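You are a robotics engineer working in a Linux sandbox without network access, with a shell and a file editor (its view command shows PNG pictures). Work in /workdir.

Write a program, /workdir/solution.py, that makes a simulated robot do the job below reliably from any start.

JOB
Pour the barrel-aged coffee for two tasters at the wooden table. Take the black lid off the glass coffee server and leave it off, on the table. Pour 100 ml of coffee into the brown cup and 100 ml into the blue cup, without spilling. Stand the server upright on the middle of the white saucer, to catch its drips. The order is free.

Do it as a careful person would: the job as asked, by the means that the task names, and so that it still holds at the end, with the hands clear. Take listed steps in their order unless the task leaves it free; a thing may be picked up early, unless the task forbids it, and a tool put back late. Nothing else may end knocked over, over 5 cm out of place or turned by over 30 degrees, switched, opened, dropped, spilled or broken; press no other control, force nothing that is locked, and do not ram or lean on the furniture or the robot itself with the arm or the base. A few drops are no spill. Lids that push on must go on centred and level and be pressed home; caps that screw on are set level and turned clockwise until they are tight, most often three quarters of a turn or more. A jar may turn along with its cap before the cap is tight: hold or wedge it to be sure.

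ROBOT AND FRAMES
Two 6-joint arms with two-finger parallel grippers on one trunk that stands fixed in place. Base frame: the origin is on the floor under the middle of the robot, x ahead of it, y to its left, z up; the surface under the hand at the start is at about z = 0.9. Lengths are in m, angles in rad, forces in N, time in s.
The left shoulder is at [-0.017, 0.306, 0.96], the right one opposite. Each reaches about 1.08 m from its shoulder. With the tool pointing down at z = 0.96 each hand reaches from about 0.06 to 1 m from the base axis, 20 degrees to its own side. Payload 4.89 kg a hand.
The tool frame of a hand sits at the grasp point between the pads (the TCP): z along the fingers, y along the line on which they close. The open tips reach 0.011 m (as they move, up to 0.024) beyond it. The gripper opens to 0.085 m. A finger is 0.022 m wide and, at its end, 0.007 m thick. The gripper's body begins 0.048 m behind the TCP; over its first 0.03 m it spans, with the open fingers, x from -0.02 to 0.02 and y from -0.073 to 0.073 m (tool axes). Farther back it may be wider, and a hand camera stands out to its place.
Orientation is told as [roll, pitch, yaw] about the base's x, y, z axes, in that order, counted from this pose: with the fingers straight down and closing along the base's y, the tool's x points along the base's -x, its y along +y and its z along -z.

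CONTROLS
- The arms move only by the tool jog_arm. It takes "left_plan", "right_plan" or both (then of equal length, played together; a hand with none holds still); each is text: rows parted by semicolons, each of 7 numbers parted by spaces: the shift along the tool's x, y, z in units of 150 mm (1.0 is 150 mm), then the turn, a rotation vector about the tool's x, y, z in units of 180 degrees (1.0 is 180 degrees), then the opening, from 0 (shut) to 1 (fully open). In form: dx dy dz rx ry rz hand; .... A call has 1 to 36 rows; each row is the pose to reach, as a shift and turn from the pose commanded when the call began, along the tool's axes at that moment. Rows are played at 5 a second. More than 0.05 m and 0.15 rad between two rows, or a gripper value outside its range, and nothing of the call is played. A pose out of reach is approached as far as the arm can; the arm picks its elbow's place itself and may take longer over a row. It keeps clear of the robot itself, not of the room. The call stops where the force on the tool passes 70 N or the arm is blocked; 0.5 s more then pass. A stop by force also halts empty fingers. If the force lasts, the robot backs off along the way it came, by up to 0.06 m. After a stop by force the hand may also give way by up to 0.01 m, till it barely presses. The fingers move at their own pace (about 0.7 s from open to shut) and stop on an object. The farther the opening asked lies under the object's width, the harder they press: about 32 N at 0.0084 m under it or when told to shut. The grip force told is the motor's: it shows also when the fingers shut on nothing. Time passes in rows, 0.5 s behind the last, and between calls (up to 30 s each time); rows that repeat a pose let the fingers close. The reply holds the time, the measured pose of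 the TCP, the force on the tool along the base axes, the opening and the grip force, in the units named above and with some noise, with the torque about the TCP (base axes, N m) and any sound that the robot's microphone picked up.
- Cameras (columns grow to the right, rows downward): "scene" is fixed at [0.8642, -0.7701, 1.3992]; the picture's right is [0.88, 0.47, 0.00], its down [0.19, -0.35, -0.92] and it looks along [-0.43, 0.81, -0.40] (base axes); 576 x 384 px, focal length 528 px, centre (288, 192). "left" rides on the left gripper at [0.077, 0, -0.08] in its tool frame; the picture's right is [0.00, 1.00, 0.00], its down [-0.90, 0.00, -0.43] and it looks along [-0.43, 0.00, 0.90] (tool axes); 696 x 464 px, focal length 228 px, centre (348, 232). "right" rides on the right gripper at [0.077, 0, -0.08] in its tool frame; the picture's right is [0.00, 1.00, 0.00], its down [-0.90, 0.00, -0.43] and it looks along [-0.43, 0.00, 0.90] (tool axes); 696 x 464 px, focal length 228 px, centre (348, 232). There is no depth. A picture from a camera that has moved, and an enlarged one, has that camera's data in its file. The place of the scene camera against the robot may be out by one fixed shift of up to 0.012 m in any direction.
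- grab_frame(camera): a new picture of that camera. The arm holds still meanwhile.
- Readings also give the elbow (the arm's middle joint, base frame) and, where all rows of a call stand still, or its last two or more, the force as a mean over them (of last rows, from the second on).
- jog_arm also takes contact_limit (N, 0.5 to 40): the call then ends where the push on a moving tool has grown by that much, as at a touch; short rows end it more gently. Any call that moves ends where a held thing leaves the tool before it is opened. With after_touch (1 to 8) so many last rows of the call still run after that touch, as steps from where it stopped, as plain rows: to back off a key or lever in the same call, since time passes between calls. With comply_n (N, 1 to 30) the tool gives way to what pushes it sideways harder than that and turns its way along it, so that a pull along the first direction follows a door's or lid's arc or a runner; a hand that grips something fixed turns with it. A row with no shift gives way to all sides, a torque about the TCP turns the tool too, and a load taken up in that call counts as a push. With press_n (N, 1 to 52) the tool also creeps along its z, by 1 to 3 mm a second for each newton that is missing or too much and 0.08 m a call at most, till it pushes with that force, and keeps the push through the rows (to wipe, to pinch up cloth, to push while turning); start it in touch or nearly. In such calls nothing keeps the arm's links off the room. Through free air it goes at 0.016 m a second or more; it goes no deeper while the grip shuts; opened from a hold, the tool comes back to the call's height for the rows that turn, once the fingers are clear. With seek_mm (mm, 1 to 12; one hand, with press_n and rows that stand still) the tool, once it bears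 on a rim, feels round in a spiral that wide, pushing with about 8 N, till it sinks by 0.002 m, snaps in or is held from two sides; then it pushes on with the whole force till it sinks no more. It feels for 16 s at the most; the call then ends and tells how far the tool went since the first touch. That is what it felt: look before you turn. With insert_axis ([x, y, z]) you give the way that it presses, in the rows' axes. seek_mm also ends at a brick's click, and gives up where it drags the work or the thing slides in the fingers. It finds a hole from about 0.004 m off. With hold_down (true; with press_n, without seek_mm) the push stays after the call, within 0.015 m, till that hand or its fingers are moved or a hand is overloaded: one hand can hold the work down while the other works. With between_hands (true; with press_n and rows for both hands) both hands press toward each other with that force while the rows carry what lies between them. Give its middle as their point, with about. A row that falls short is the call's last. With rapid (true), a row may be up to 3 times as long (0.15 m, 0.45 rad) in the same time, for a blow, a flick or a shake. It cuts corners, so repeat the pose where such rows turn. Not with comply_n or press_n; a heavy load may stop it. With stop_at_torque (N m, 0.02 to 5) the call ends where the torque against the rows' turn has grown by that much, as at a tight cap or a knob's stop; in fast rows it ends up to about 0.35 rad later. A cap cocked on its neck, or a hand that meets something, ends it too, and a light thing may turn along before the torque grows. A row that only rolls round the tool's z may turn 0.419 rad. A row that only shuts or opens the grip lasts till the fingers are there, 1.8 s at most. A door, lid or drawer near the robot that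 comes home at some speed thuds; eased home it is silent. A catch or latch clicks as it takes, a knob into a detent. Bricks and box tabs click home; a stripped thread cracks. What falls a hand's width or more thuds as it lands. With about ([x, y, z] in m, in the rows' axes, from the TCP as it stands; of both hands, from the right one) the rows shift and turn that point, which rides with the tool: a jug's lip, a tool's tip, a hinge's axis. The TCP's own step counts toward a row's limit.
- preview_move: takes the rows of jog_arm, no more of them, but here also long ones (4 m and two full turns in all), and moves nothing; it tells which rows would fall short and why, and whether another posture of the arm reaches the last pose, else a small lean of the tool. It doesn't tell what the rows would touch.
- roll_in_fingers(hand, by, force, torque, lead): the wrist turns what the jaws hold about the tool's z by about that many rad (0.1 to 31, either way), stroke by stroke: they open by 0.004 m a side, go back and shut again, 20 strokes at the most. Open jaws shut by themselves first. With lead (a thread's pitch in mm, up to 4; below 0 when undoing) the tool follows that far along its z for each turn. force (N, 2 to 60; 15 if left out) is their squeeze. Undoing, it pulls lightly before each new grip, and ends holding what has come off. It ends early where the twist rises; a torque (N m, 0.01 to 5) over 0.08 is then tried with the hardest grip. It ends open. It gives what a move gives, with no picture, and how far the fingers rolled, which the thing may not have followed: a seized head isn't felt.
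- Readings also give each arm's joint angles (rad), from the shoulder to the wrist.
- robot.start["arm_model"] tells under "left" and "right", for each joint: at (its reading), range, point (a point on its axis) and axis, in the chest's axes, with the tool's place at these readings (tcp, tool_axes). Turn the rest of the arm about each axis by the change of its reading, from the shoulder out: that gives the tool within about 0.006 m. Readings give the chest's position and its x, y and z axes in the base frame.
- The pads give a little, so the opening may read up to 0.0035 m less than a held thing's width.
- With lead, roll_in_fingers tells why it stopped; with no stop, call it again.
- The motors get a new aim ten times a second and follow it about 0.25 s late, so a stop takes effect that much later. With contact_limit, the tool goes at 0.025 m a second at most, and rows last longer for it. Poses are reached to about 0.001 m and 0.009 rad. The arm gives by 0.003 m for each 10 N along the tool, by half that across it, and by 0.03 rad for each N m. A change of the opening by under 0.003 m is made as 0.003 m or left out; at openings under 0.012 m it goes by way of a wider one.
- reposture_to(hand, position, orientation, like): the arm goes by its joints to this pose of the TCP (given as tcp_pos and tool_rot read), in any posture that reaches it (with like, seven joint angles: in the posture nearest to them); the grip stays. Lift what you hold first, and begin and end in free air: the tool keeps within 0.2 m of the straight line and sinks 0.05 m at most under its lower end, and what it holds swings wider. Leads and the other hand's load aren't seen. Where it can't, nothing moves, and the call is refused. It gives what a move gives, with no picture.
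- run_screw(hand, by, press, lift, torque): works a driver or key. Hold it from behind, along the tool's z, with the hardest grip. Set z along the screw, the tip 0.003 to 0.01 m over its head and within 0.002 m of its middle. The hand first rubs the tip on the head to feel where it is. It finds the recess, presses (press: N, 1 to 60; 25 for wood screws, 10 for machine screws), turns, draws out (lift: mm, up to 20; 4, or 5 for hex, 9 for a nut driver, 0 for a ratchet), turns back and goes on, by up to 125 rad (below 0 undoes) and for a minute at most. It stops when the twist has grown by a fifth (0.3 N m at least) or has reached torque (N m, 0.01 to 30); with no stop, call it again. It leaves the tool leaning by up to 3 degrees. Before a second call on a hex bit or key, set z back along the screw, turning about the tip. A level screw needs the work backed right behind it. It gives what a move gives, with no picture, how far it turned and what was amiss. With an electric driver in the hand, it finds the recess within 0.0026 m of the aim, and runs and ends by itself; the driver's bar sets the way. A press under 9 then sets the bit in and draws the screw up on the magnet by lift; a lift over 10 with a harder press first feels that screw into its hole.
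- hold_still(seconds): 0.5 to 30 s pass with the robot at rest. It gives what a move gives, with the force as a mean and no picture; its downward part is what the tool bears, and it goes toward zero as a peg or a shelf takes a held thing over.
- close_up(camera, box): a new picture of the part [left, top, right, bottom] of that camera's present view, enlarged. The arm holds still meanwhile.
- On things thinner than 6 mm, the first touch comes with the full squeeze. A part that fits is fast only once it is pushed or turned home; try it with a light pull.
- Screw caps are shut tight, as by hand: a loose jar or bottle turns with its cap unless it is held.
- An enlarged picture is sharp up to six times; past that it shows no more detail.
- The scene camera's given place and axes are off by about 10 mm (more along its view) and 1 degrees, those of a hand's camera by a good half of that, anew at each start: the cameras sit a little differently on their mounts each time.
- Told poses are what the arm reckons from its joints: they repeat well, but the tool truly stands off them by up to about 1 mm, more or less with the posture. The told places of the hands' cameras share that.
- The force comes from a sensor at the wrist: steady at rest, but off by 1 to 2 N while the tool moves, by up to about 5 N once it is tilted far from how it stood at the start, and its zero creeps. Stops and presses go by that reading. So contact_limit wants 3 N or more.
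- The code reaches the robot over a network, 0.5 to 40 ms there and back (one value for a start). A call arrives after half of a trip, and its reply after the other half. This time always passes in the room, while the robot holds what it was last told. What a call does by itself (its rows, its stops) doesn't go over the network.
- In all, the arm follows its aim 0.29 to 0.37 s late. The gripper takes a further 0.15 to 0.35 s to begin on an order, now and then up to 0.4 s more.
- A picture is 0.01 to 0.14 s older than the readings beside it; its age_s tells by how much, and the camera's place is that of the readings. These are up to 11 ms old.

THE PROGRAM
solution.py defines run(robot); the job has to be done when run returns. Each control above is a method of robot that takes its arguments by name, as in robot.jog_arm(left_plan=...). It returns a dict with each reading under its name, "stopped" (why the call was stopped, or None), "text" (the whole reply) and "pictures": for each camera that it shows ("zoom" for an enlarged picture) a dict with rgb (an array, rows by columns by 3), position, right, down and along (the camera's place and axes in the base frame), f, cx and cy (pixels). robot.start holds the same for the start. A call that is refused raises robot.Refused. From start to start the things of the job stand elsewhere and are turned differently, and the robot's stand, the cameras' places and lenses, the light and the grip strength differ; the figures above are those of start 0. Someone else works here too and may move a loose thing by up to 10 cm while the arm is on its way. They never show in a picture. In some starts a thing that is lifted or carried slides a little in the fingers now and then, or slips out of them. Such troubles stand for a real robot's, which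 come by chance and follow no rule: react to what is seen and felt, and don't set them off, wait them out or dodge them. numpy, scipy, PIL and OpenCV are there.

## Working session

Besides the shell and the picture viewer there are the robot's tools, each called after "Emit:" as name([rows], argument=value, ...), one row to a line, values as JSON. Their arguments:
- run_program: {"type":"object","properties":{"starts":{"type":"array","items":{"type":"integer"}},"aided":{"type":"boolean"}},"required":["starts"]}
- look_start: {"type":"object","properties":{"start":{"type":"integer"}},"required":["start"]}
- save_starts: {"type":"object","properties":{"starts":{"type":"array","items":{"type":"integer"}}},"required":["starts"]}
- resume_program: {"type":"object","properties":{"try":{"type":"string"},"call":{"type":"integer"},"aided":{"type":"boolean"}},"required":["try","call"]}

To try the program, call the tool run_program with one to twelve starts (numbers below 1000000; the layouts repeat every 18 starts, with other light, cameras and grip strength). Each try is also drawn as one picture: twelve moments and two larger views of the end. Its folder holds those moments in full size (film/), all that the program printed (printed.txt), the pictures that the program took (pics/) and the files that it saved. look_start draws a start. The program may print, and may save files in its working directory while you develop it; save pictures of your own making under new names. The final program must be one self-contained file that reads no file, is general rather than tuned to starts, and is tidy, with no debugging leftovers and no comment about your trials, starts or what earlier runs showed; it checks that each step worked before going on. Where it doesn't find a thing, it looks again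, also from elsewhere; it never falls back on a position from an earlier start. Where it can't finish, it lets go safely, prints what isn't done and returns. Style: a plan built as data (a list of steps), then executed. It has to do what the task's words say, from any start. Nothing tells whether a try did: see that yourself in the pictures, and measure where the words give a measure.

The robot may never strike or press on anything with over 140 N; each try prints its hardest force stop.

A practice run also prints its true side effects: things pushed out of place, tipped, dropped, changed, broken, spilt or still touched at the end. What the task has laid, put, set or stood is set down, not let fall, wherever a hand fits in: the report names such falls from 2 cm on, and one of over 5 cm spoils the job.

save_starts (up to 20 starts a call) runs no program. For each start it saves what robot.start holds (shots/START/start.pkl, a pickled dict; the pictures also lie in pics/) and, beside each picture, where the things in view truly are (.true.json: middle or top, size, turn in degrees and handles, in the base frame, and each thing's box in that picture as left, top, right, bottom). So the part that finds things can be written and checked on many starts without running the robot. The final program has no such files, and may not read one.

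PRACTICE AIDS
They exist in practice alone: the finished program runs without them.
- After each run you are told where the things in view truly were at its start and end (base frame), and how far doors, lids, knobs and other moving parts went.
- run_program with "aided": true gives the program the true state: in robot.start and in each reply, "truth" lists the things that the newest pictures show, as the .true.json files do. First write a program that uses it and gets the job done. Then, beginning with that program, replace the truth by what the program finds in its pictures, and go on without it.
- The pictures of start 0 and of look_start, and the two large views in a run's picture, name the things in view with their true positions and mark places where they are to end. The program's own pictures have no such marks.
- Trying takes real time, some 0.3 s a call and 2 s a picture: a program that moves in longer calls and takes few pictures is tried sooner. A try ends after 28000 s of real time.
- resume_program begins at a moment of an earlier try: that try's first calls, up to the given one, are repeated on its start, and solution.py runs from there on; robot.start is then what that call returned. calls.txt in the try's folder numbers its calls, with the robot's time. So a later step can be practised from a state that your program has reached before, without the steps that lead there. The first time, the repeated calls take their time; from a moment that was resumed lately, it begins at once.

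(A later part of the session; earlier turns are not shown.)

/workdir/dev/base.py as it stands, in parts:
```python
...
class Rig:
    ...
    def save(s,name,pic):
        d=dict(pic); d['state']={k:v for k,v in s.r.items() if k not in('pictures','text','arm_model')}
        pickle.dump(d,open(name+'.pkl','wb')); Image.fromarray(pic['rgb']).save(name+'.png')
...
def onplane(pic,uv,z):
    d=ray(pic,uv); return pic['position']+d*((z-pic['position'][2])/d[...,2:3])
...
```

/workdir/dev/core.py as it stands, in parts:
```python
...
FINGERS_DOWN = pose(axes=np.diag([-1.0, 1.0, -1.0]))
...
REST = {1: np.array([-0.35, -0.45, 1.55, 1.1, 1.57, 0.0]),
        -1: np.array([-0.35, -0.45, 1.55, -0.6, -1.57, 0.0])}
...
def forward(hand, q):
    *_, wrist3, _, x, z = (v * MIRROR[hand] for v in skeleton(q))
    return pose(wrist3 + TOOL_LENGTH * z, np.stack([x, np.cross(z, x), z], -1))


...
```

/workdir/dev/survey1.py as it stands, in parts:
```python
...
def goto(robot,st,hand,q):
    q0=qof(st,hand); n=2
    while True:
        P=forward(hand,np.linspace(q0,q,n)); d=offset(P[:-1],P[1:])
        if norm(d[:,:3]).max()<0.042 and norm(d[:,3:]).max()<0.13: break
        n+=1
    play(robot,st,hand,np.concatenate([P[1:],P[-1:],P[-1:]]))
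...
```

Emit:
run_program(starts=[0,1,3,5,7,8,9,11,13,14,15,17], aided=true)

```text
start 0: the program ran to its end; ended at 60 s after 27 calls; force stops 0; side effects: none; picture: runs/009_start0/film.png
truly, at the start (base frame, m): coffee server middle [0.525, -0.283, 0.96], turned 171.0 degrees; coffee cup middle [0.336, -0.238, 0.929], turned 143.0 degrees; coffee cup middle [0.36, 0.107, 0.929], turned -69.0 degrees; saucer middle [0.718, 0.096, 0.91], turned -116.0 degrees; server lid middle [0.514, -0.282, 1.017], turned 171.0 degrees; coffee bag middle [0.508, 0.242, 0.992], turned 71.0 degrees
truly, at the end (base frame, m): coffee server middle [0.525, -0.283, 0.96], turned 171.0 degrees; coffee cup middle [0.336, -0.238, 0.929], turned 143.0 degrees; coffee cup middle [0.36, 0.107, 0.929], turned -69.0 degrees; saucer middle [0.718, 0.096, 0.91], turned -116.0 degrees; server lid middle [0.514, -0.282, 1.017], turned 171.0 degrees
truly, parts that move: kitchen scale tare button slides from 0 (shut) to 2 (open) mm: -0 at the start, -0 to -0 on the way, -0 at the end
55.5 [-0.349, -0.45, 0.0, 1.552, -0.599, -1.571, -0.002]
59.9 [-0.351, -0.452, 0.0, 1.553, -0.597, -1.566, -0.002]

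start 1: the program ran to its end; ended at 59 s after 27 calls; force stops 0; side effects: none; picture: runs/009_start1/film.png
truly, at the start (base frame, m): coffee server middle [0.764, 0.206, 0.96], turned 105.0 degrees; coffee cup middle [0.981, 0.033, 0.929], turned 128.0 degrees; coffee cup middle [0.695, -0.121, 0.929], turned -81.0 degrees; saucer middle [0.366, -0.048, 0.91], turned 10.0 degrees; kitchen scale middle [0.56, 0.23, 0.909], turned -90.0 degrees; kitchen scale tare button middle [0.474, 0.175, 0.919], slid to -0.0 (shut 0.0, open 0.002); server lid middle [0.761, 0.217, 1.017], turned 105.0 degrees; teaspoon middle [0.57, -0.23, 0.907], turned -6.0 degrees
truly, at the end (base frame, m): coffee server middle [0.764, 0.206, 0.96], turned 105.0 degrees; coffee cup middle [0.981, 0.033, 0.929], turned 128.0 degrees; coffee cup middle [0.695, -0.121, 0.929], turned -81.0 degrees; saucer middle [0.366, -0.048, 0.91], turned 10.0 degrees
truly, parts that move: kitchen scale tare button slides from 0 (shut) to 2 (open) mm: -0 at the start, -0 to -0 on the way, -0 at the end
54.3 [-0.349, -0.452, 0.0, 1.553, -0.597, -1.571, 0.003]
58.6 [-0.354, -0.45, 0.0, 1.55, -0.602, -1.564, -0.002]

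start 3: the program ran to its end; ended at 58 s after 27 calls; force stops 0; side effects: none; picture: runs/009_start3/film.png
truly, at the start (base frame, m): coffee server middle [0.634, 0.107, 0.96], turned -161.0 degrees; coffee cup middle [0.288, 0.05, 0.929], turned 121.0 degrees; coffee cup middle [0.345, 0.322, 0.929], turned 101.0 degrees; saucer middle [0.942, 0.055, 0.91], turned 58.0 degrees; coffee bag middle [0.508, 0.381, 0.992], turned 71.0 degrees; server lid middle [0.624, 0.103, 1.017], turned -161.0 degrees
truly, at the end (base frame, m): coffee server middle [0.634, 0.107, 0.96], turned -161.0 degrees; coffee cup middle [0.288, 0.05, 0.929], turned 121.0 degrees; coffee cup middle [0.345, 0.322, 0.929], turned 101.0 degrees; saucer middle [0.942, 0.055, 0.91], turned 58.0 degrees; coffee bag middle [0.508, 0.381, 0.992], turned 71.0 degrees
truly, parts that move: kitchen scale tare button slides from 0 (shut) to 2 (open) mm: -0 at the start, -0 to -0 on the way, -0 at the end
53.2 [-0.347, -0.449, 0.0, 1.548, -0.6, -1.574, -0.002]
57.5 [-0.351, -0.452, 0.0, 1.552, -0.6, -1.571, -0.002]

start 5: the program ran to its end; ended at 59 s after 27 calls; force stops 0; side effects: none; picture: runs/009_start5/film.png
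truly, at the start (base frame, m): coffee server middle [0.377, -0.104, 0.96], turned 27.0 degrees; coffee cup middle [0.395, 0.2, 0.929], turned -4.0 degrees; coffee cup middle [0.727, -0.035, 0.929], turned -134.0 degrees; saucer middle [1.002, 0.078, 0.91], turned -114.0 degrees; server lid middle [0.387, -0.099, 1.017], turned 27.0 degrees; coffee bag middle [0.563, 0.331, 0.992], turned 71.0 degrees
truly, at the end (base frame, m): coffee server middle [0.377, -0.104, 0.96], turned 27.0 degrees; coffee cup middle [0.395, 0.2, 0.929], turned -4.0 degrees; coffee cup middle [0.727, -0.035, 0.929], turned -134.0 degrees; saucer middle [1.002, 0.078, 0.91], turned -114.0 degrees; coffee bag middle [0.563, 0.331, 0.992], turned 71.0 degrees
truly, parts that move: kitchen scale tare button slides from 0 (shut) to 2 (open) mm: -0 at the start, -0 to -0 on the way, -0 at the end
54.5 [-0.351, -0.454, 0.0, 1.557, -0.592, -1.569, 0.0]
58.8 [-0.349, -0.449, 0.0, 1.548, -0.604, -1.571, -0.003]

start 7: the program ran to its end; ended at 60 s after 27 calls; force stops 0; side effects: none; picture: runs/009_start7/film.png
truly, at the start (base frame, m): coffee server middle [0.797, 0.154, 0.96], turned -128.0 degrees; coffee cup middle [1.036, -0.084, 0.929], turned 116.0 degrees; coffee cup middle [0.791, -0.21, 0.929], turned 40.0 degrees; saucer middle [0.385, -0.077, 0.91], turned -128.0 degrees; teaspoon middle [0.57, -0.33, 0.907], turned -6.0 degrees; kitchen scale tare button middle [0.474, 0.075, 0.919], slid to -0.0 (shut 0.0, open 0.002); kitchen scale middle [0.56, 0.13, 0.909], turned -90.0 degrees
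truly, at the end (base frame, m): coffee server middle [0.797, 0.154, 0.96], turned -128.0 degrees; coffee cup middle [1.036, -0.084, 0.929], turned 116.0 degrees; coffee cup middle [0.791, -0.21, 0.929], turned 40.0 degrees; saucer middle [0.385, -0.077, 0.91], turned -128.0 degrees
truly, parts that move: kitchen scale tare button slides from 0 (shut) to 2 (open) mm: -0 at the start, -0 to -0 on the way, -0 at the end
55.9 [-0.349, -0.449, 0.0, 1.548, -0.602, -1.571, -0.002]
60.3 [-0.349, -0.452, 0.0, 1.552, -0.599, -1.573, 0.002]

start 8: the program ran to its end; ended at 59 s after 27 calls; force stops 0; side effects: none; picture: runs/009_start8/film.png
truly, at the start (base frame, m): coffee server middle [0.6, -0.295, 0.96], turned 65.0 degrees; coffee cup middle [0.294, 0.101, 0.929], turned 159.0 degrees; coffee cup middle [0.542, 0.154, 0.929], turned -172.0 degrees; saucer middle [0.984, -0.04, 0.91], turned 75.0 degrees; server lid middle [0.605, -0.285, 1.017], turned 65.0 degrees; coffee bag middle [0.508, 0.289, 0.992], turned 71.0 degrees
truly, at the end (base frame, m): coffee server middle [0.6, -0.295, 0.96], turned 65.0 degrees; coffee cup middle [0.294, 0.101, 0.929], turned 159.0 degrees; coffee cup middle [0.542, 0.154, 0.929], turned -172.0 degrees; saucer middle [0.984, -0.04, 0.91], turned 75.0 degrees; server lid middle [0.605, -0.285, 1.017], turned 65.0 degrees; coffee bag middle [0.508, 0.289, 0.992], turned 71.0 degrees
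truly, parts that move: kitchen scale tare button slides from 0 (shut) to 2 (open) mm: -0 at the start, -0 to -0 on the way, -0 at the end
54.7 [-0.356, -0.454, 0.0, 1.553, -0.597, -1.56, -0.002]
59.1 [-0.346, -0.449, 0.0, 1.548, -0.6, -1.578, 0.002]

start 9: the program ran to its end; ended at 64 s after 29 calls; force stops 0; side effects: none; picture: runs/009_start9/film.png
truly, at the start (base frame, m): coffee server middle [0.531, -0.04, 0.96], turned -137.0 degrees; coffee cup middle [0.295, -0.042, 0.929], turned -40.0 degrees; coffee cup middle [0.571, 0.166, 0.929], turned -99.0 degrees; saucer middle [0.8, -0.018, 0.91], turned 95.0 degrees; server lid middle [0.523, -0.048, 1.017], turned -137.0 degrees; coffee bag middle [0.422, 0.331, 0.992], turned 71.0 degrees; kitchen scale middle [0.84, -0.23, 0.909], turned 90.0 degrees; teaspoon middle [0.83, 0.23, 0.907], turned 174.0 degrees; kitchen scale tare button middle [0.926, -0.175, 0.919], slid to -0.0 (shut 0.0, open 0.002)
truly, at the end (base frame, m): coffee server middle [0.531, -0.04, 0.96], turned -137.0 degrees; coffee cup middle [0.295, -0.042, 0.929], turned -40.0 degrees; coffee cup middle [0.571, 0.166, 0.929], turned -99.0 degrees; saucer middle [0.8, -0.018, 0.91], turned 95.0 degrees
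truly, parts that move: kitchen scale tare button slides from 0 (shut) to 2 (open) mm: -0 at the start, -0 to -0 on the way, -0 at the end
59.1 [-0.613, -0.386, 0.0, 1.372, 0.351, 0.421, 0.262]
63.5 [-0.353, -0.45, 0.0, 1.552, -0.599, -1.566, -0.002]

start 11: the program ran to its end; ended at 58 s after 27 calls; force stops 0; side effects: none; picture: runs/009_start11/film.png
truly, at the start (base frame, m): coffee server middle [0.907, 0.151, 0.96], turned 152.0 degrees; coffee cup middle [1.002, -0.045, 0.929], turned -35.0 degrees; coffee cup middle [1.03, -0.216, 0.929], turned 11.0 degrees; saucer middle [0.397, 0.02, 0.91], turned 76.0 degrees; kitchen scale tare button middle [0.474, 0.175, 0.919], slid to -0.0 (shut 0.0, open 0.002); kitchen scale middle [0.56, 0.23, 0.909], turned -90.0 degrees
truly, at the end (base frame, m): coffee server middle [0.907, 0.151, 0.96], turned 152.0 degrees; coffee cup middle [1.002, -0.045, 0.929], turned -35.0 degrees; coffee cup middle [1.03, -0.216, 0.929], turned 11.0 degrees; saucer middle [0.397, 0.02, 0.91], turned 76.0 degrees
truly, parts that move: kitchen scale tare button slides from 0 (shut) to 2 (open) mm: -0 at the start, -0 to -0 on the way, -0 at the end
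53.8 [-0.349, -0.452, 0.0, 1.555, -0.592, -1.573, -0.002]
58.1 [-0.349, -0.449, 0.0, 1.546, -0.604, -1.573, 0.003]

start 13: the program ran to its end; ended at 59 s after 27 calls; force stops 0; side effects: none; picture: runs/009_start13/film.png
truly, at the start (base frame, m): coffee server middle [0.571, -0.244, 0.96], turned 169.0 degrees; coffee cup middle [0.292, 0.061, 0.929], turned -154.0 degrees; coffee cup middle [0.64, 0.115, 0.929], turned 128.0 degrees; saucer middle [1.059, 0.11, 0.91], turned 64.0 degrees; server lid middle [0.56, -0.242, 1.017], turned 170.0 degrees; coffee bag middle [0.542, 0.331, 0.992], turned 71.0 degrees
truly, at the end (base frame, m): coffee server middle [0.571, -0.244, 0.96], turned 169.0 degrees; coffee cup middle [0.292, 0.061, 0.929], turned -154.0 degrees; coffee cup middle [0.64, 0.115, 0.929], turned 128.0 degrees; saucer middle [1.059, 0.11, 0.91], turned 64.0 degrees; server lid middle [0.56, -0.242, 1.017], turned 170.0 degrees; coffee bag middle [0.542, 0.331, 0.992], turned 71.0 degrees
truly, parts that move: kitchen scale tare button slides from 0 (shut) to 2 (open) mm: -0 at the start, -0 to -0 on the way, -0 at the end
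54.9 [-0.351, -0.452, 0.0, 1.552, -0.599, -1.569, 0.003]
59.2 [-0.354, -0.452, 0.0, 1.55, -0.602, -1.562, -0.002]

start 14: the program ran to its end; ended at 59 s after 27 calls; force stops 0; side effects: none; picture: runs/009_start14/film.png
truly, at the start (base frame, m): coffee server middle [0.87, 0.207, 0.96], turned 117.0 degrees; coffee cup middle [0.977, -0.024, 0.929], turned -43.0 degrees; coffee cup middle [0.754, 0.029, 0.929], turned -171.0 degrees; saucer middle [0.282, -0.075, 0.91], turned -90.0 degrees; kitchen scale tare button middle [0.474, 0.175, 0.919], slid to -0.0 (shut 0.0, open 0.002); kitchen scale middle [0.56, 0.23, 0.909], turned -90.0 degrees; teaspoon middle [0.57, -0.23, 0.907], turned -6.0 degrees
truly, at the end (base frame, m): coffee server middle [0.87, 0.207, 0.96], turned 117.0 degrees; coffee cup middle [0.977, -0.024, 0.929], turned -43.0 degrees; coffee cup middle [0.754, 0.029, 0.929], turned -171.0 degrees; saucer middle [0.282, -0.075, 0.91], turned -90.0 degrees
truly, parts that move: kitchen scale tare button slides from 0 (shut) to 2 (open) mm: -0 at the start, -0 to -0 on the way, -0 at the end
54.4 [-0.354, -0.452, 0.0, 1.552, -0.599, -1.566, 0.0]
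58.7 [-0.353, -0.452, 0.0, 1.552, -0.6, -1.567, -0.002]

start 15: the program ran to its end; ended at 59 s after 27 calls; force stops 0; side effects: none; picture: runs/009_start15/film.png
truly, at the start (base frame, m): coffee server middle [0.427, -0.206, 0.96], turned 19.0 degrees; coffee cup middle [0.447, -0.023, 0.929], turned 47.0 degrees; coffee cup middle [0.37, 0.139, 0.929], turned -177.0 degrees; saucer middle [0.773, 0.0, 0.91], turned 33.0 degrees; server lid middle [0.437, -0.203, 1.017], turned 19.0 degrees; coffee bag middle [0.508, 0.196, 0.992], turned 71.0 degrees; kitchen scale middle [0.84, -0.28, 0.909], turned 90.0 degrees
truly, at the end (base frame, m): coffee server middle [0.427, -0.206, 0.96], turned 19.0 degrees; coffee cup middle [0.447, -0.023, 0.929], turned 47.0 degrees; coffee cup middle [0.37, 0.139, 0.929], turned -177.0 degrees; saucer middle [0.773, 0.0, 0.91], turned 33.0 degrees; server lid middle [0.437, -0.203, 1.017], turned 19.0 degrees
truly, parts that move: kitchen scale tare button slides from 0 (shut) to 2 (open) mm: -0 at the start, -0 to -0 on the way, -0 at the end
54.6 [-0.356, -0.452, 0.0, 1.552, -0.6, -1.56, 0.002]
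58.9 [-0.347, -0.45, 0.0, 1.55, -0.6, -1.574, 0.0]

start 17: the program ran to its end; ended at 58 s after 27 calls; force stops 0; side effects: none; picture: runs/009_start17/film.png
truly, at the start (base frame, m): coffee server middle [0.442, -0.155, 0.96], turned -13.0 degrees; coffee cup middle [0.279, 0.354, 0.929], turned -116.0 degrees; coffee cup middle [0.567, 0.155, 0.929], turned -154.0 degrees; saucer middle [0.965, 0.057, 0.91], turned -44.0 degrees; server lid middle [0.453, -0.158, 1.017], turned -13.0 degrees; coffee bag middle [0.508, 0.367, 0.992], turned 71.0 degrees; teaspoon middle [0.83, 0.23, 0.907], turned 174.0 degrees; kitchen scale middle [0.84, -0.23, 0.909], turned 90.0 degrees
truly, at the end (base frame, m): coffee server middle [0.442, -0.155, 0.96], turned -13.0 degrees; coffee cup middle [0.279, 0.354, 0.929], turned -116.0 degrees; coffee cup middle [0.567, 0.155, 0.929], turned -154.0 degrees; saucer middle [0.965, 0.057, 0.91], turned -44.0 degrees; coffee bag middle [0.508, 0.367, 0.992], turned 71.0 degrees
truly, parts that move: kitchen scale tare button slides from 0 (shut) to 2 (open) mm: -0 at the start, -0 to -0 on the way, -0 at the end
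53.3 [-0.347, -0.452, 0.0, 1.553, -0.597, -1.574, 0.002]
57.6 [-0.36, -0.452, 0.0, 1.55, -0.602, -1.557, 0.002]
```

```bash
cd /workdir; tail -4 runs/009_start9/calls.txt; cat runs/009_start9/printed.txt; python3 - <<'E'
import sys,pickle; sys.path.insert(0,'dev')
from core import *
from PIL import Image
np.set_printoptions(precision=3,suppress=True)
print(forward('left',np.array([-0.613, -0.386, 1.372, 0.351, 0.421, 0.262])),forward('left',REST[-1]))
ims=[]
for s in (11,15):
    d=pickle.load(open(f'runs/009_start{s}/survey.pkl','rb'))
    ims+=[Image.fromarray(x[1]['rgb']).resize((400,267)) for x in d[:10]]
M=Image.new('RGB',(2000,267*4))
for j,im in enumerate(ims): M.paste(im,((j%5)*400,(j//5)*267))
M.save('dev/o.png')
E
```

```text
26 56.6 s jog_arm
27 56.6 s grab_frame
28 59.1 s reposture_to
29 63.5 s reposture_to
59.1 [-0.613, -0.386, 0.0, 1.372, 0.351, 0.421, 0.262]
63.5 [-0.353, -0.45, 0.0, 1.552, -0.599, -1.566, -0.002]
[[-0.46  -0.825  0.327  0.419]
 [-0.453 -0.098 -0.886  0.238]
 [ 0.763 -0.556 -0.329  1.431]
 [ 0.     0.     0.     1.   ]] [[ 0.121  0.342  0.932  0.474]
 [ 0.044 -0.94   0.339  0.428]
 [ 0.992  0.    -0.129  1.39 ]
 [ 0.     0.     0.     1.   ]]
```

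View /workdir/dev/o.png

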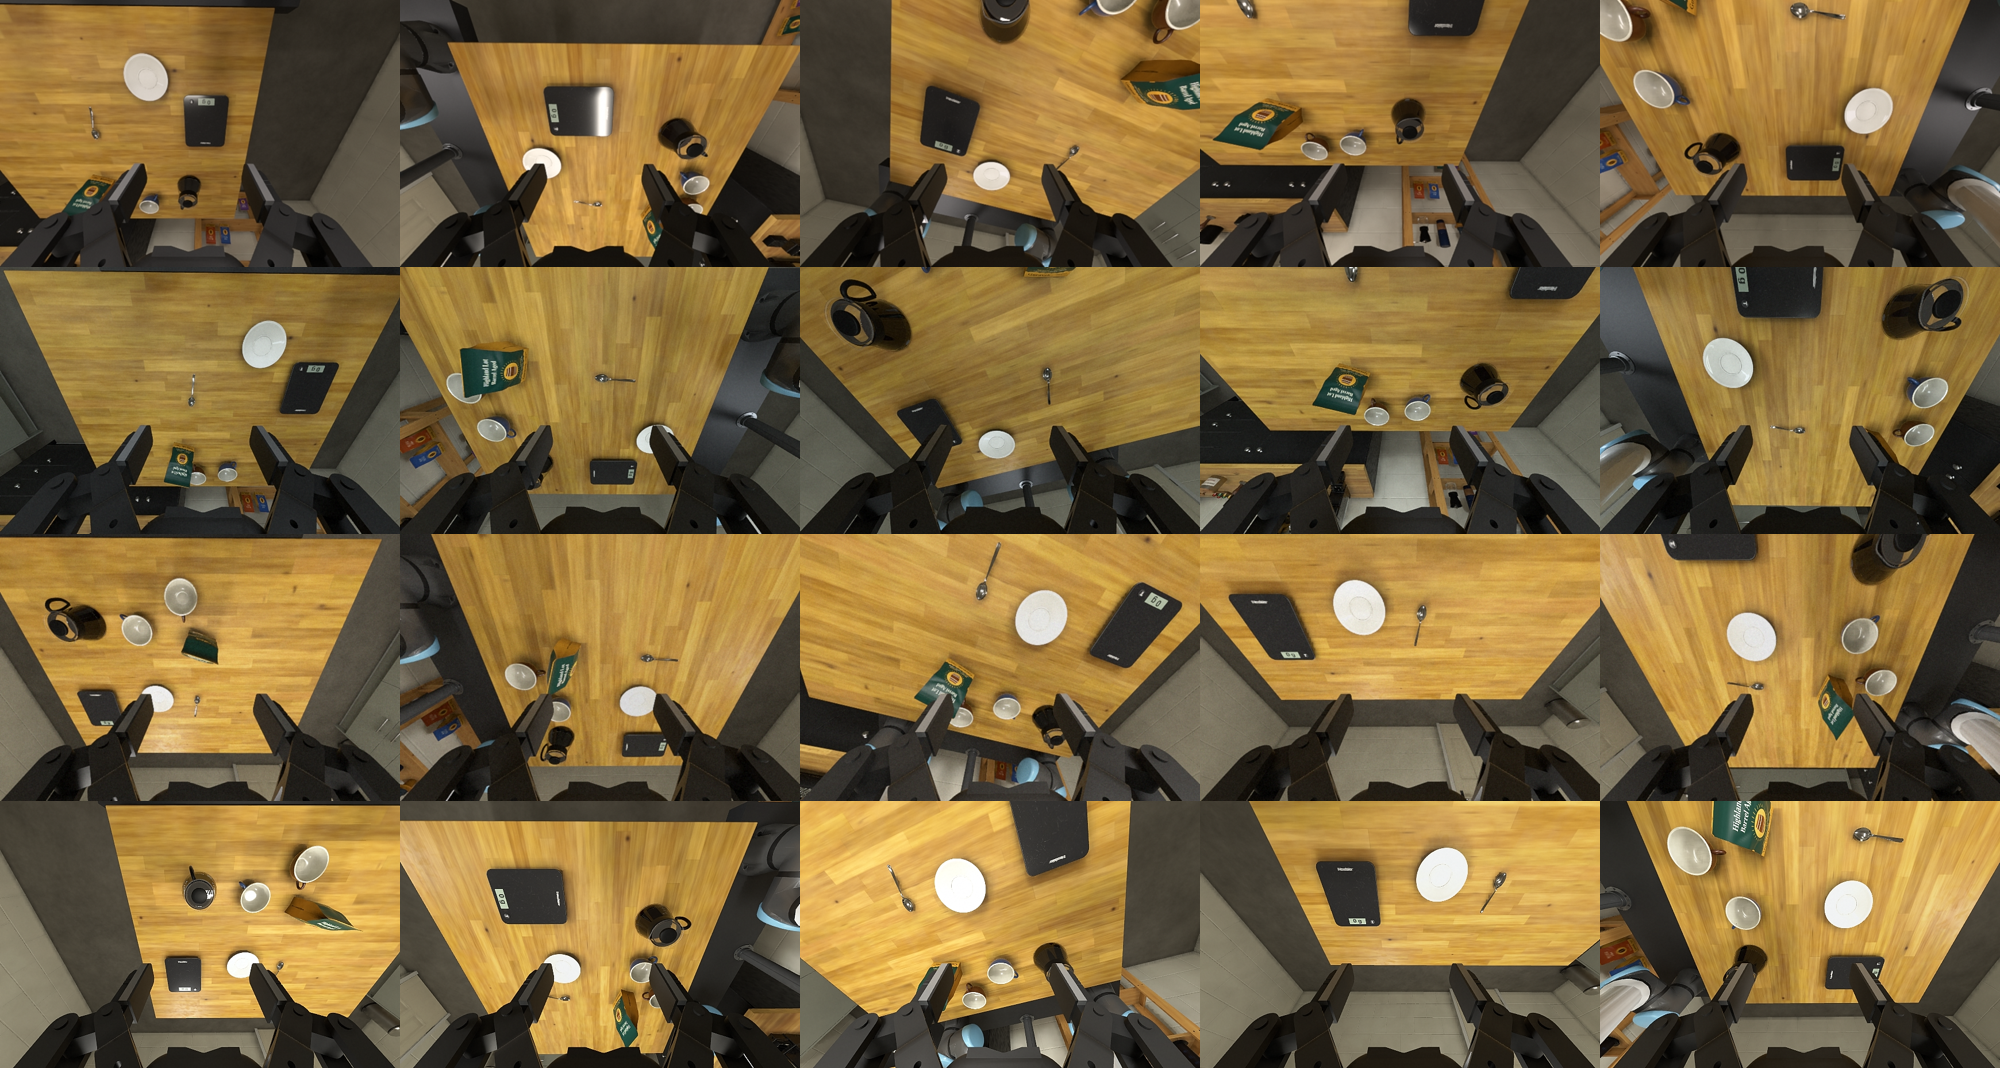

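```bash
cd /workdir; cat dev/core.py - > solution.py <<'E'
def run(robot):
    for h,w in [('left',-1),('left',-1),('left',1),('left',-1)]:
        T=forward(h,REST[w]); q=[float(a) for a in REST[w]]
        r=robot.reposture_to(hand=h,position=T[:3,3].tolist(),orientation=Rotation.from_matrix((T@FINGERS_DOWN)[:3,:3]).as_euler('xyz').tolist(),like=q[:2]+[0.]+q[2:])
        print(r['stopped'],'|',[l for l in r['text'].split('\n') if not l.startswith(('right_','chest','left_g','left_f','left_t','left_e'))])
E
```

```text
(no output)
```

Emit:
resume_program(try="009_start9", call=27)

```text
start 9: the program ran to its end; ended at 71 s after 4 calls; force stops 0; side effects: none; picture: runs/010_start9/film.png
truly, at the start (base frame, m): coffee server middle [0.531, -0.04, 0.96], turned -137.0 degrees; coffee cup middle [0.295, -0.042, 0.929], turned -40.0 degrees; coffee cup middle [0.571, 0.166, 0.929], turned -99.0 degrees; saucer middle [0.8, -0.018, 0.91], turned 95.0 degrees; server lid middle [0.523, -0.048, 1.017], turned -137.0 degrees; coffee bag middle [0.422, 0.331, 0.992], turned 71.0 degrees; kitchen scale middle [0.84, -0.23, 0.909], turned 90.0 degrees; teaspoon middle [0.83, 0.23, 0.907], turned 174.0 degrees; kitchen scale tare button middle [0.926, -0.175, 0.919], slid to -0.0 (shut 0.0, open 0.002)
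truly, at the end (base frame, m): coffee server middle [0.531, -0.04, 0.96], turned -137.0 degrees; coffee cup middle [0.295, -0.042, 0.929], turned -40.0 degrees; coffee cup middle [0.571, 0.166, 0.929], turned -99.0 degrees; saucer middle [0.8, -0.018, 0.91], turned 95.0 degrees; coffee bag middle [0.422, 0.331, 0.992], turned 71.0 degrees
truly, parts that move: kitchen scale tare button slides from 0 (shut) to 2 (open) mm: -0 at the start, -0 to -0 on the way, -0 at the end
stopped (left hand): the arm was blocked (upper arm on something outside); the commanded pose is now the measured one | ['time: 59.1', 'left_contact_force: [1.4, 2.9, -3.4]', 'left_moment: [-0.65, -0.05, -0.36]', 'left_joint angles: [-0.614, -0.389, 0.0, 1.375, 0.353, 0.419, 0.269]', 'the left upper arm leant on something, up to 39 N', 'hardest press of base, trunk or arm so far: 35 N', 'stops so far: 1', 'stopped (left hand): the arm was blocked (upper arm on something outside); the commanded pose is now the measured one']
None | ['time: 62.2', 'left_contact_force: [-0.4, 2.6, 3.9]', 'left_moment: [-0.26, 0.55, -0.34]', 'left_joint angles: [-0.354, -0.452, 0.0, 1.552, -0.599, -1.564, -0.003]', 'the left upper arm leant on something, up to 31 N', 'hardest press of base, trunk or arm so far: 35 N', 'stops so far: 1']
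None | ['time: 66.6', 'left_contact_force: [0.4, -0.6, -0.6]', 'left_moment: [0.08, 0.06, 0.0]', 'left_joint angles: [-0.353, -0.45, 0.0, 1.55, 1.098, 1.567, -0.005]', 'hardest press of base, trunk or arm so far: 35 N', 'stops so far: 1']
None | ['time: 71.0', 'left_contact_force: [-0.8, 2.9, 3.8]', 'left_moment: [-0.26, 0.53, -0.4]', 'left_joint angles: [-0.354, -0.45, 0.0, 1.55, -0.602, -1.562, 0.0]', 'hardest press of base, trunk or arm so far: 35 N', 'stops so far: 1']
```

```bash
cd /workdir; ls runs/010_start9/film; python3 - <<'E'
import sys,pickle; sys.path.insert(0,'dev')
from core import *
from PIL import Image
d=pickle.load(open(f'runs/009_start9/survey.pkl','rb'))
import glob
f=sorted(glob.glob('runs/010_start9/film/*.png'))
ims=[Image.open(f[0]).convert('RGB'),Image.open(f[4]).convert('RGB')]+[Image.fromarray(d[i][1]['rgb']) for i in (1,2,4,7)]
M=Image.new('RGB',(1800,800))
for j,im in enumerate(ims): M.paste(im.resize((600,400)).point(lambda v:255*(v/255)**0.6),((j%3)*600,(j//3)*400))
M.save('dev/o.png')
E
```

```text
00_0s.png
01_5s.png
02_10s.png
03_17s.png
04_25s.png
05_34s.png
06_48s.png
07_57s.png
08_57s.png
09_62s.png
10_71s.png
11_71s.png
```

View /workdir/dev/o.png

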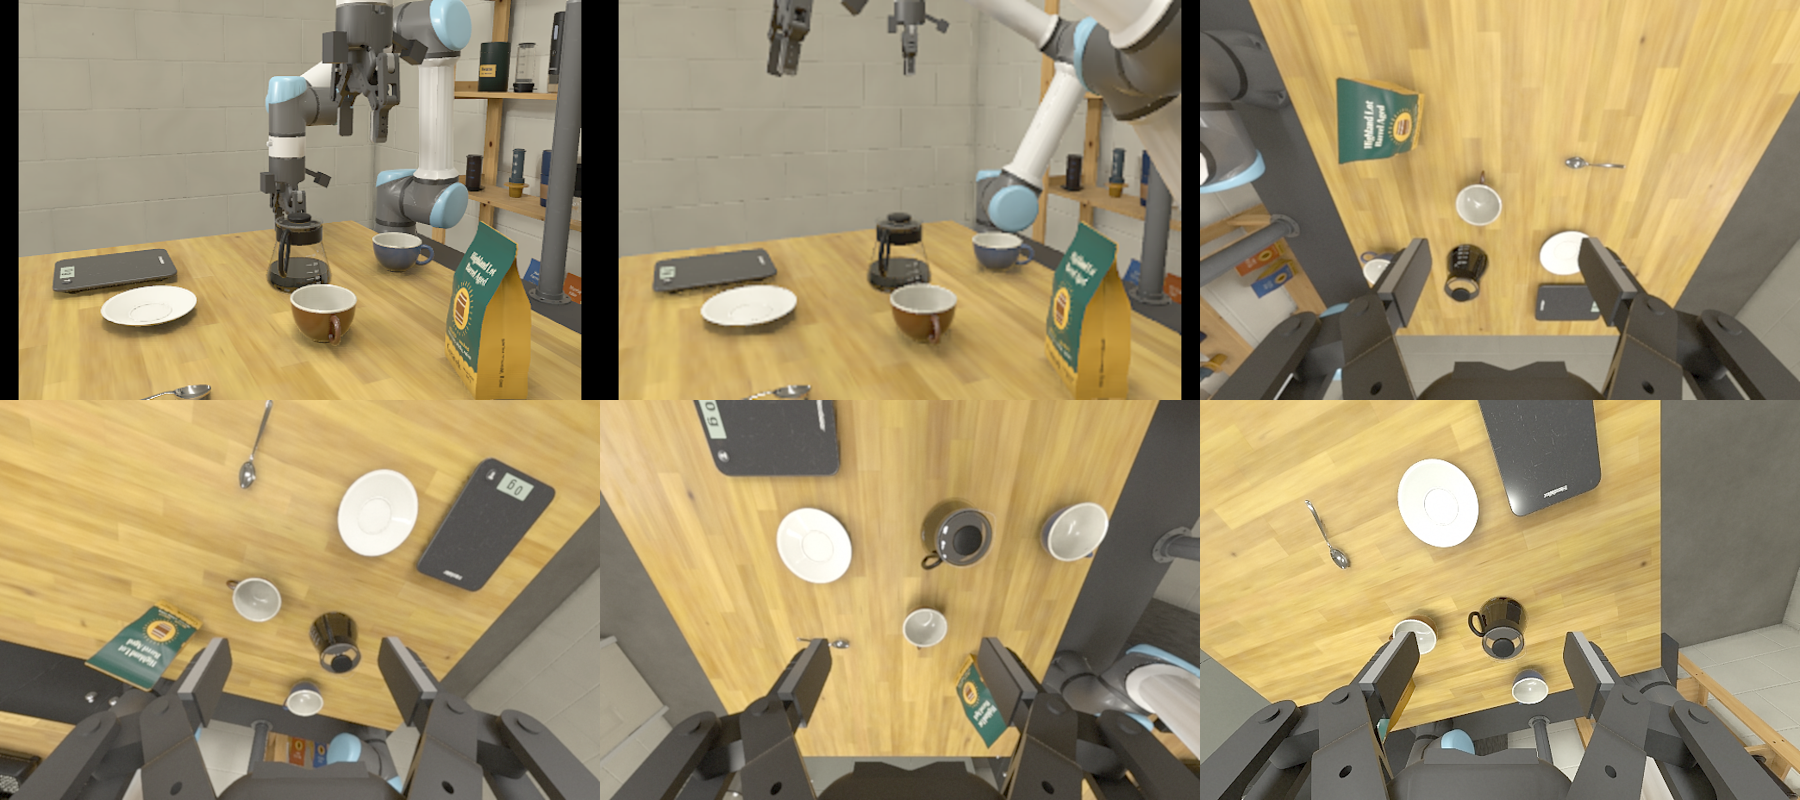

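```bash
cd /workdir; sed -n '1,/^SURVEY/p' dev/survey1.py > dev/mini.py; cat dev/core.py dev/mini.py - > solution.py <<'E'
def odd(r): return [l for l in r['text'].split('\n') if not l.startswith(('right_','chest','left_g','left_f','left_t','left_e','left_c','left_m'))]
def run(robot):
    st={'r':robot.start}; h='left'
    for w in (-1,1,-1,1):
        q=np.array([0,-0.3,1.4,0.3,-0.35*w,0]); goto(robot,st,h,q); q[4]*=-1
        T=forward(h,q); q=q.tolist()
        st['r']=r=robot.reposture_to(hand=h,position=T[:3,3].tolist(),orientation=Rotation.from_matrix((T@FINGERS_DOWN)[:3,:3]).as_euler('xyz').tolist(),like=q[:2]+[0.]+q[2:])
        print(odd(r))
    for q1 in(0.1,-0.39):
      for q0 in(-0.4,-0.5,-0.6,-0.7,-0.8):
        goto(robot,st,h,np.array([q0,q1,1.1-q1,1.1,1.57,0])); print(odd(st['r']))
        if st['r']['stopped']: break
      goto(robot,st,h,REST[1])
E
python3 - <<'E'
import sys; sys.path.insert(0,'/workdir/dev')
from base import *
for i in (0,1,5,9,14):
    s=pickle.load(open(f'/workdir/shots/{i}/start.pkl','rb'))
    for c in('left','right'):
        p=s['pictures'][c]; im=p['rgb'].astype(float); col=im[:,400 if c=='right' else 300]; w=(col[:,0]-col[:,2])>40
        v=np.argmax(w); print(i,c,v,onplane(p,np.array([400 if c=='right' else 300,v]),0.9).round(3))
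E
```

```text
0 left 38 [ 0.195 -0.031  0.9  ]
0 right 37 [ 0.208 -0.295  0.9  ]
1 left 0 [0.287 0.264 0.9  ]
1 right 56 [ 0.206 -0.02   0.9  ]
5 left 61 [0.194 0.063 0.9  ]
5 right 62 [ 0.193 -0.055  0.9  ]
9 left 0 [0.318 0.125 0.9  ]
9 right 0 [ 0.368 -0.144  0.9  ]
14 left 33 [0.197 0.171 0.9  ]
14 right 70 [ 0.205 -0.051  0.9  ]
```

Emit:
resume_program(try="009_start9", call=27)

```text
start 9: the program ran to its end; ended at 88 s after 18 calls; force stops 0; side effects: none; picture: runs/011_start9/film.png
truly, at the start (base frame, m): coffee server middle [0.531, -0.04, 0.96], turned -137.0 degrees; coffee cup middle [0.295, -0.042, 0.929], turned -40.0 degrees; coffee cup middle [0.571, 0.166, 0.929], turned -99.0 degrees; saucer middle [0.8, -0.018, 0.91], turned 95.0 degrees; server lid middle [0.523, -0.048, 1.017], turned -137.0 degrees; coffee bag middle [0.422, 0.331, 0.992], turned 71.0 degrees; kitchen scale middle [0.84, -0.23, 0.909], turned 90.0 degrees; teaspoon middle [0.83, 0.23, 0.907], turned 174.0 degrees; kitchen scale tare button middle [0.926, -0.175, 0.919], slid to -0.0 (shut 0.0, open 0.002)
truly, at the end (base frame, m): coffee server middle [0.531, -0.04, 0.96], turned -137.0 degrees; coffee cup middle [0.295, -0.042, 0.929], turned -40.0 degrees; coffee cup middle [0.571, 0.166, 0.929], turned -99.0 degrees; saucer middle [0.8, -0.018, 0.91], turned 95.0 degrees; coffee bag middle [0.422, 0.331, 0.992], turned 71.0 degrees
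truly, parts that move: kitchen scale tare button slides from 0 (shut) to 2 (open) mm: -0 at the start, -0 to -0 on the way, -0 at the end
['time: 61.8', 'left_joint angles: [-0.002, -0.298, 0.0, 1.396, 0.295, -0.346, -0.002]']
['time: 64.8', 'left_joint angles: [-0.002, -0.298, 0.0, 1.4, 0.29, 0.347, -0.01]']
['time: 67.8', 'left_joint angles: [-0.002, -0.298, 0.0, 1.396, 0.298, -0.344, 0.0]']
['time: 70.8', 'left_joint angles: [-0.002, -0.304, 0.0, 1.403, 0.304, 0.347, 0.003]']
['time: 75.2', 'left_joint angles: [-0.396, 0.108, 0.0, 0.988, 1.093, 1.571, -0.003]', "left joints allow a turn about the tool's z of: [2.967, -2.967]"]
['time: 76.7', 'left_joint angles: [-0.499, 0.094, 0.0, 1.007, 1.11, 1.571, 0.0]', "left joints allow a turn about the tool's z of: [2.967, -2.967]"]
['time: 78.2', 'left_joint angles: [-0.602, 0.099, 0.0, 1.002, 1.1, 1.567, -0.003]', "left joints allow a turn about the tool's z of: [2.967, -2.967]"]
stopped in row 3 (left hand): the arm was blocked; the commanded pose is now the measured one
['time: 79.2', 'left_joint angles: [-0.63, 0.101, 0.0, 0.998, 1.096, 1.571, 0.005]', "left joints allow a turn about the tool's z of: [2.967, -2.967]", 'the left upper arm leant on something, up to 31 N', 'stops so far: 1', 'stopped in row 3 (left hand): the arm was blocked; the commanded pose is now the measured one']
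['time: 83.2', 'left_joint angles: [-0.403, -0.394, 0.0, 1.496, 1.105, 1.567, -0.002]', "left joints allow a turn about the tool's z of: [2.967, -2.967]", 'stops so far: 1']
['time: 84.5', 'left_joint angles: [-0.499, -0.387, 0.0, 1.487, 1.098, 1.569, 0.002]', "left joints allow a turn about the tool's z of: [2.967, -2.967]", 'stops so far: 1']
['time: 85.8', 'left_joint angles: [-0.6, -0.391, 0.0, 1.492, 1.1, 1.569, -0.003]', "left joints allow a turn about the tool's z of: [2.967, -2.967]", 'stops so far: 1']
stopped in row 2 (left hand): the arm was blocked; the commanded pose is now the measured one
['time: 86.7', 'left_joint angles: [-0.618, -0.391, 0.0, 1.492, 1.101, 1.567, -0.002]', "left joints allow a turn about the tool's z of: [2.967, -2.967]", 'the left upper arm leant on something, up to 51 N', 'hardest press of base, trunk or arm so far: 51 N', 'stops so far: 2', 'stopped in row 2 (left hand): the arm was blocked; the commanded pose is now the measured one']
stopped in row 2 (left hand): the arm was blocked (upper arm on something outside); the commanded pose is now the measured one
```

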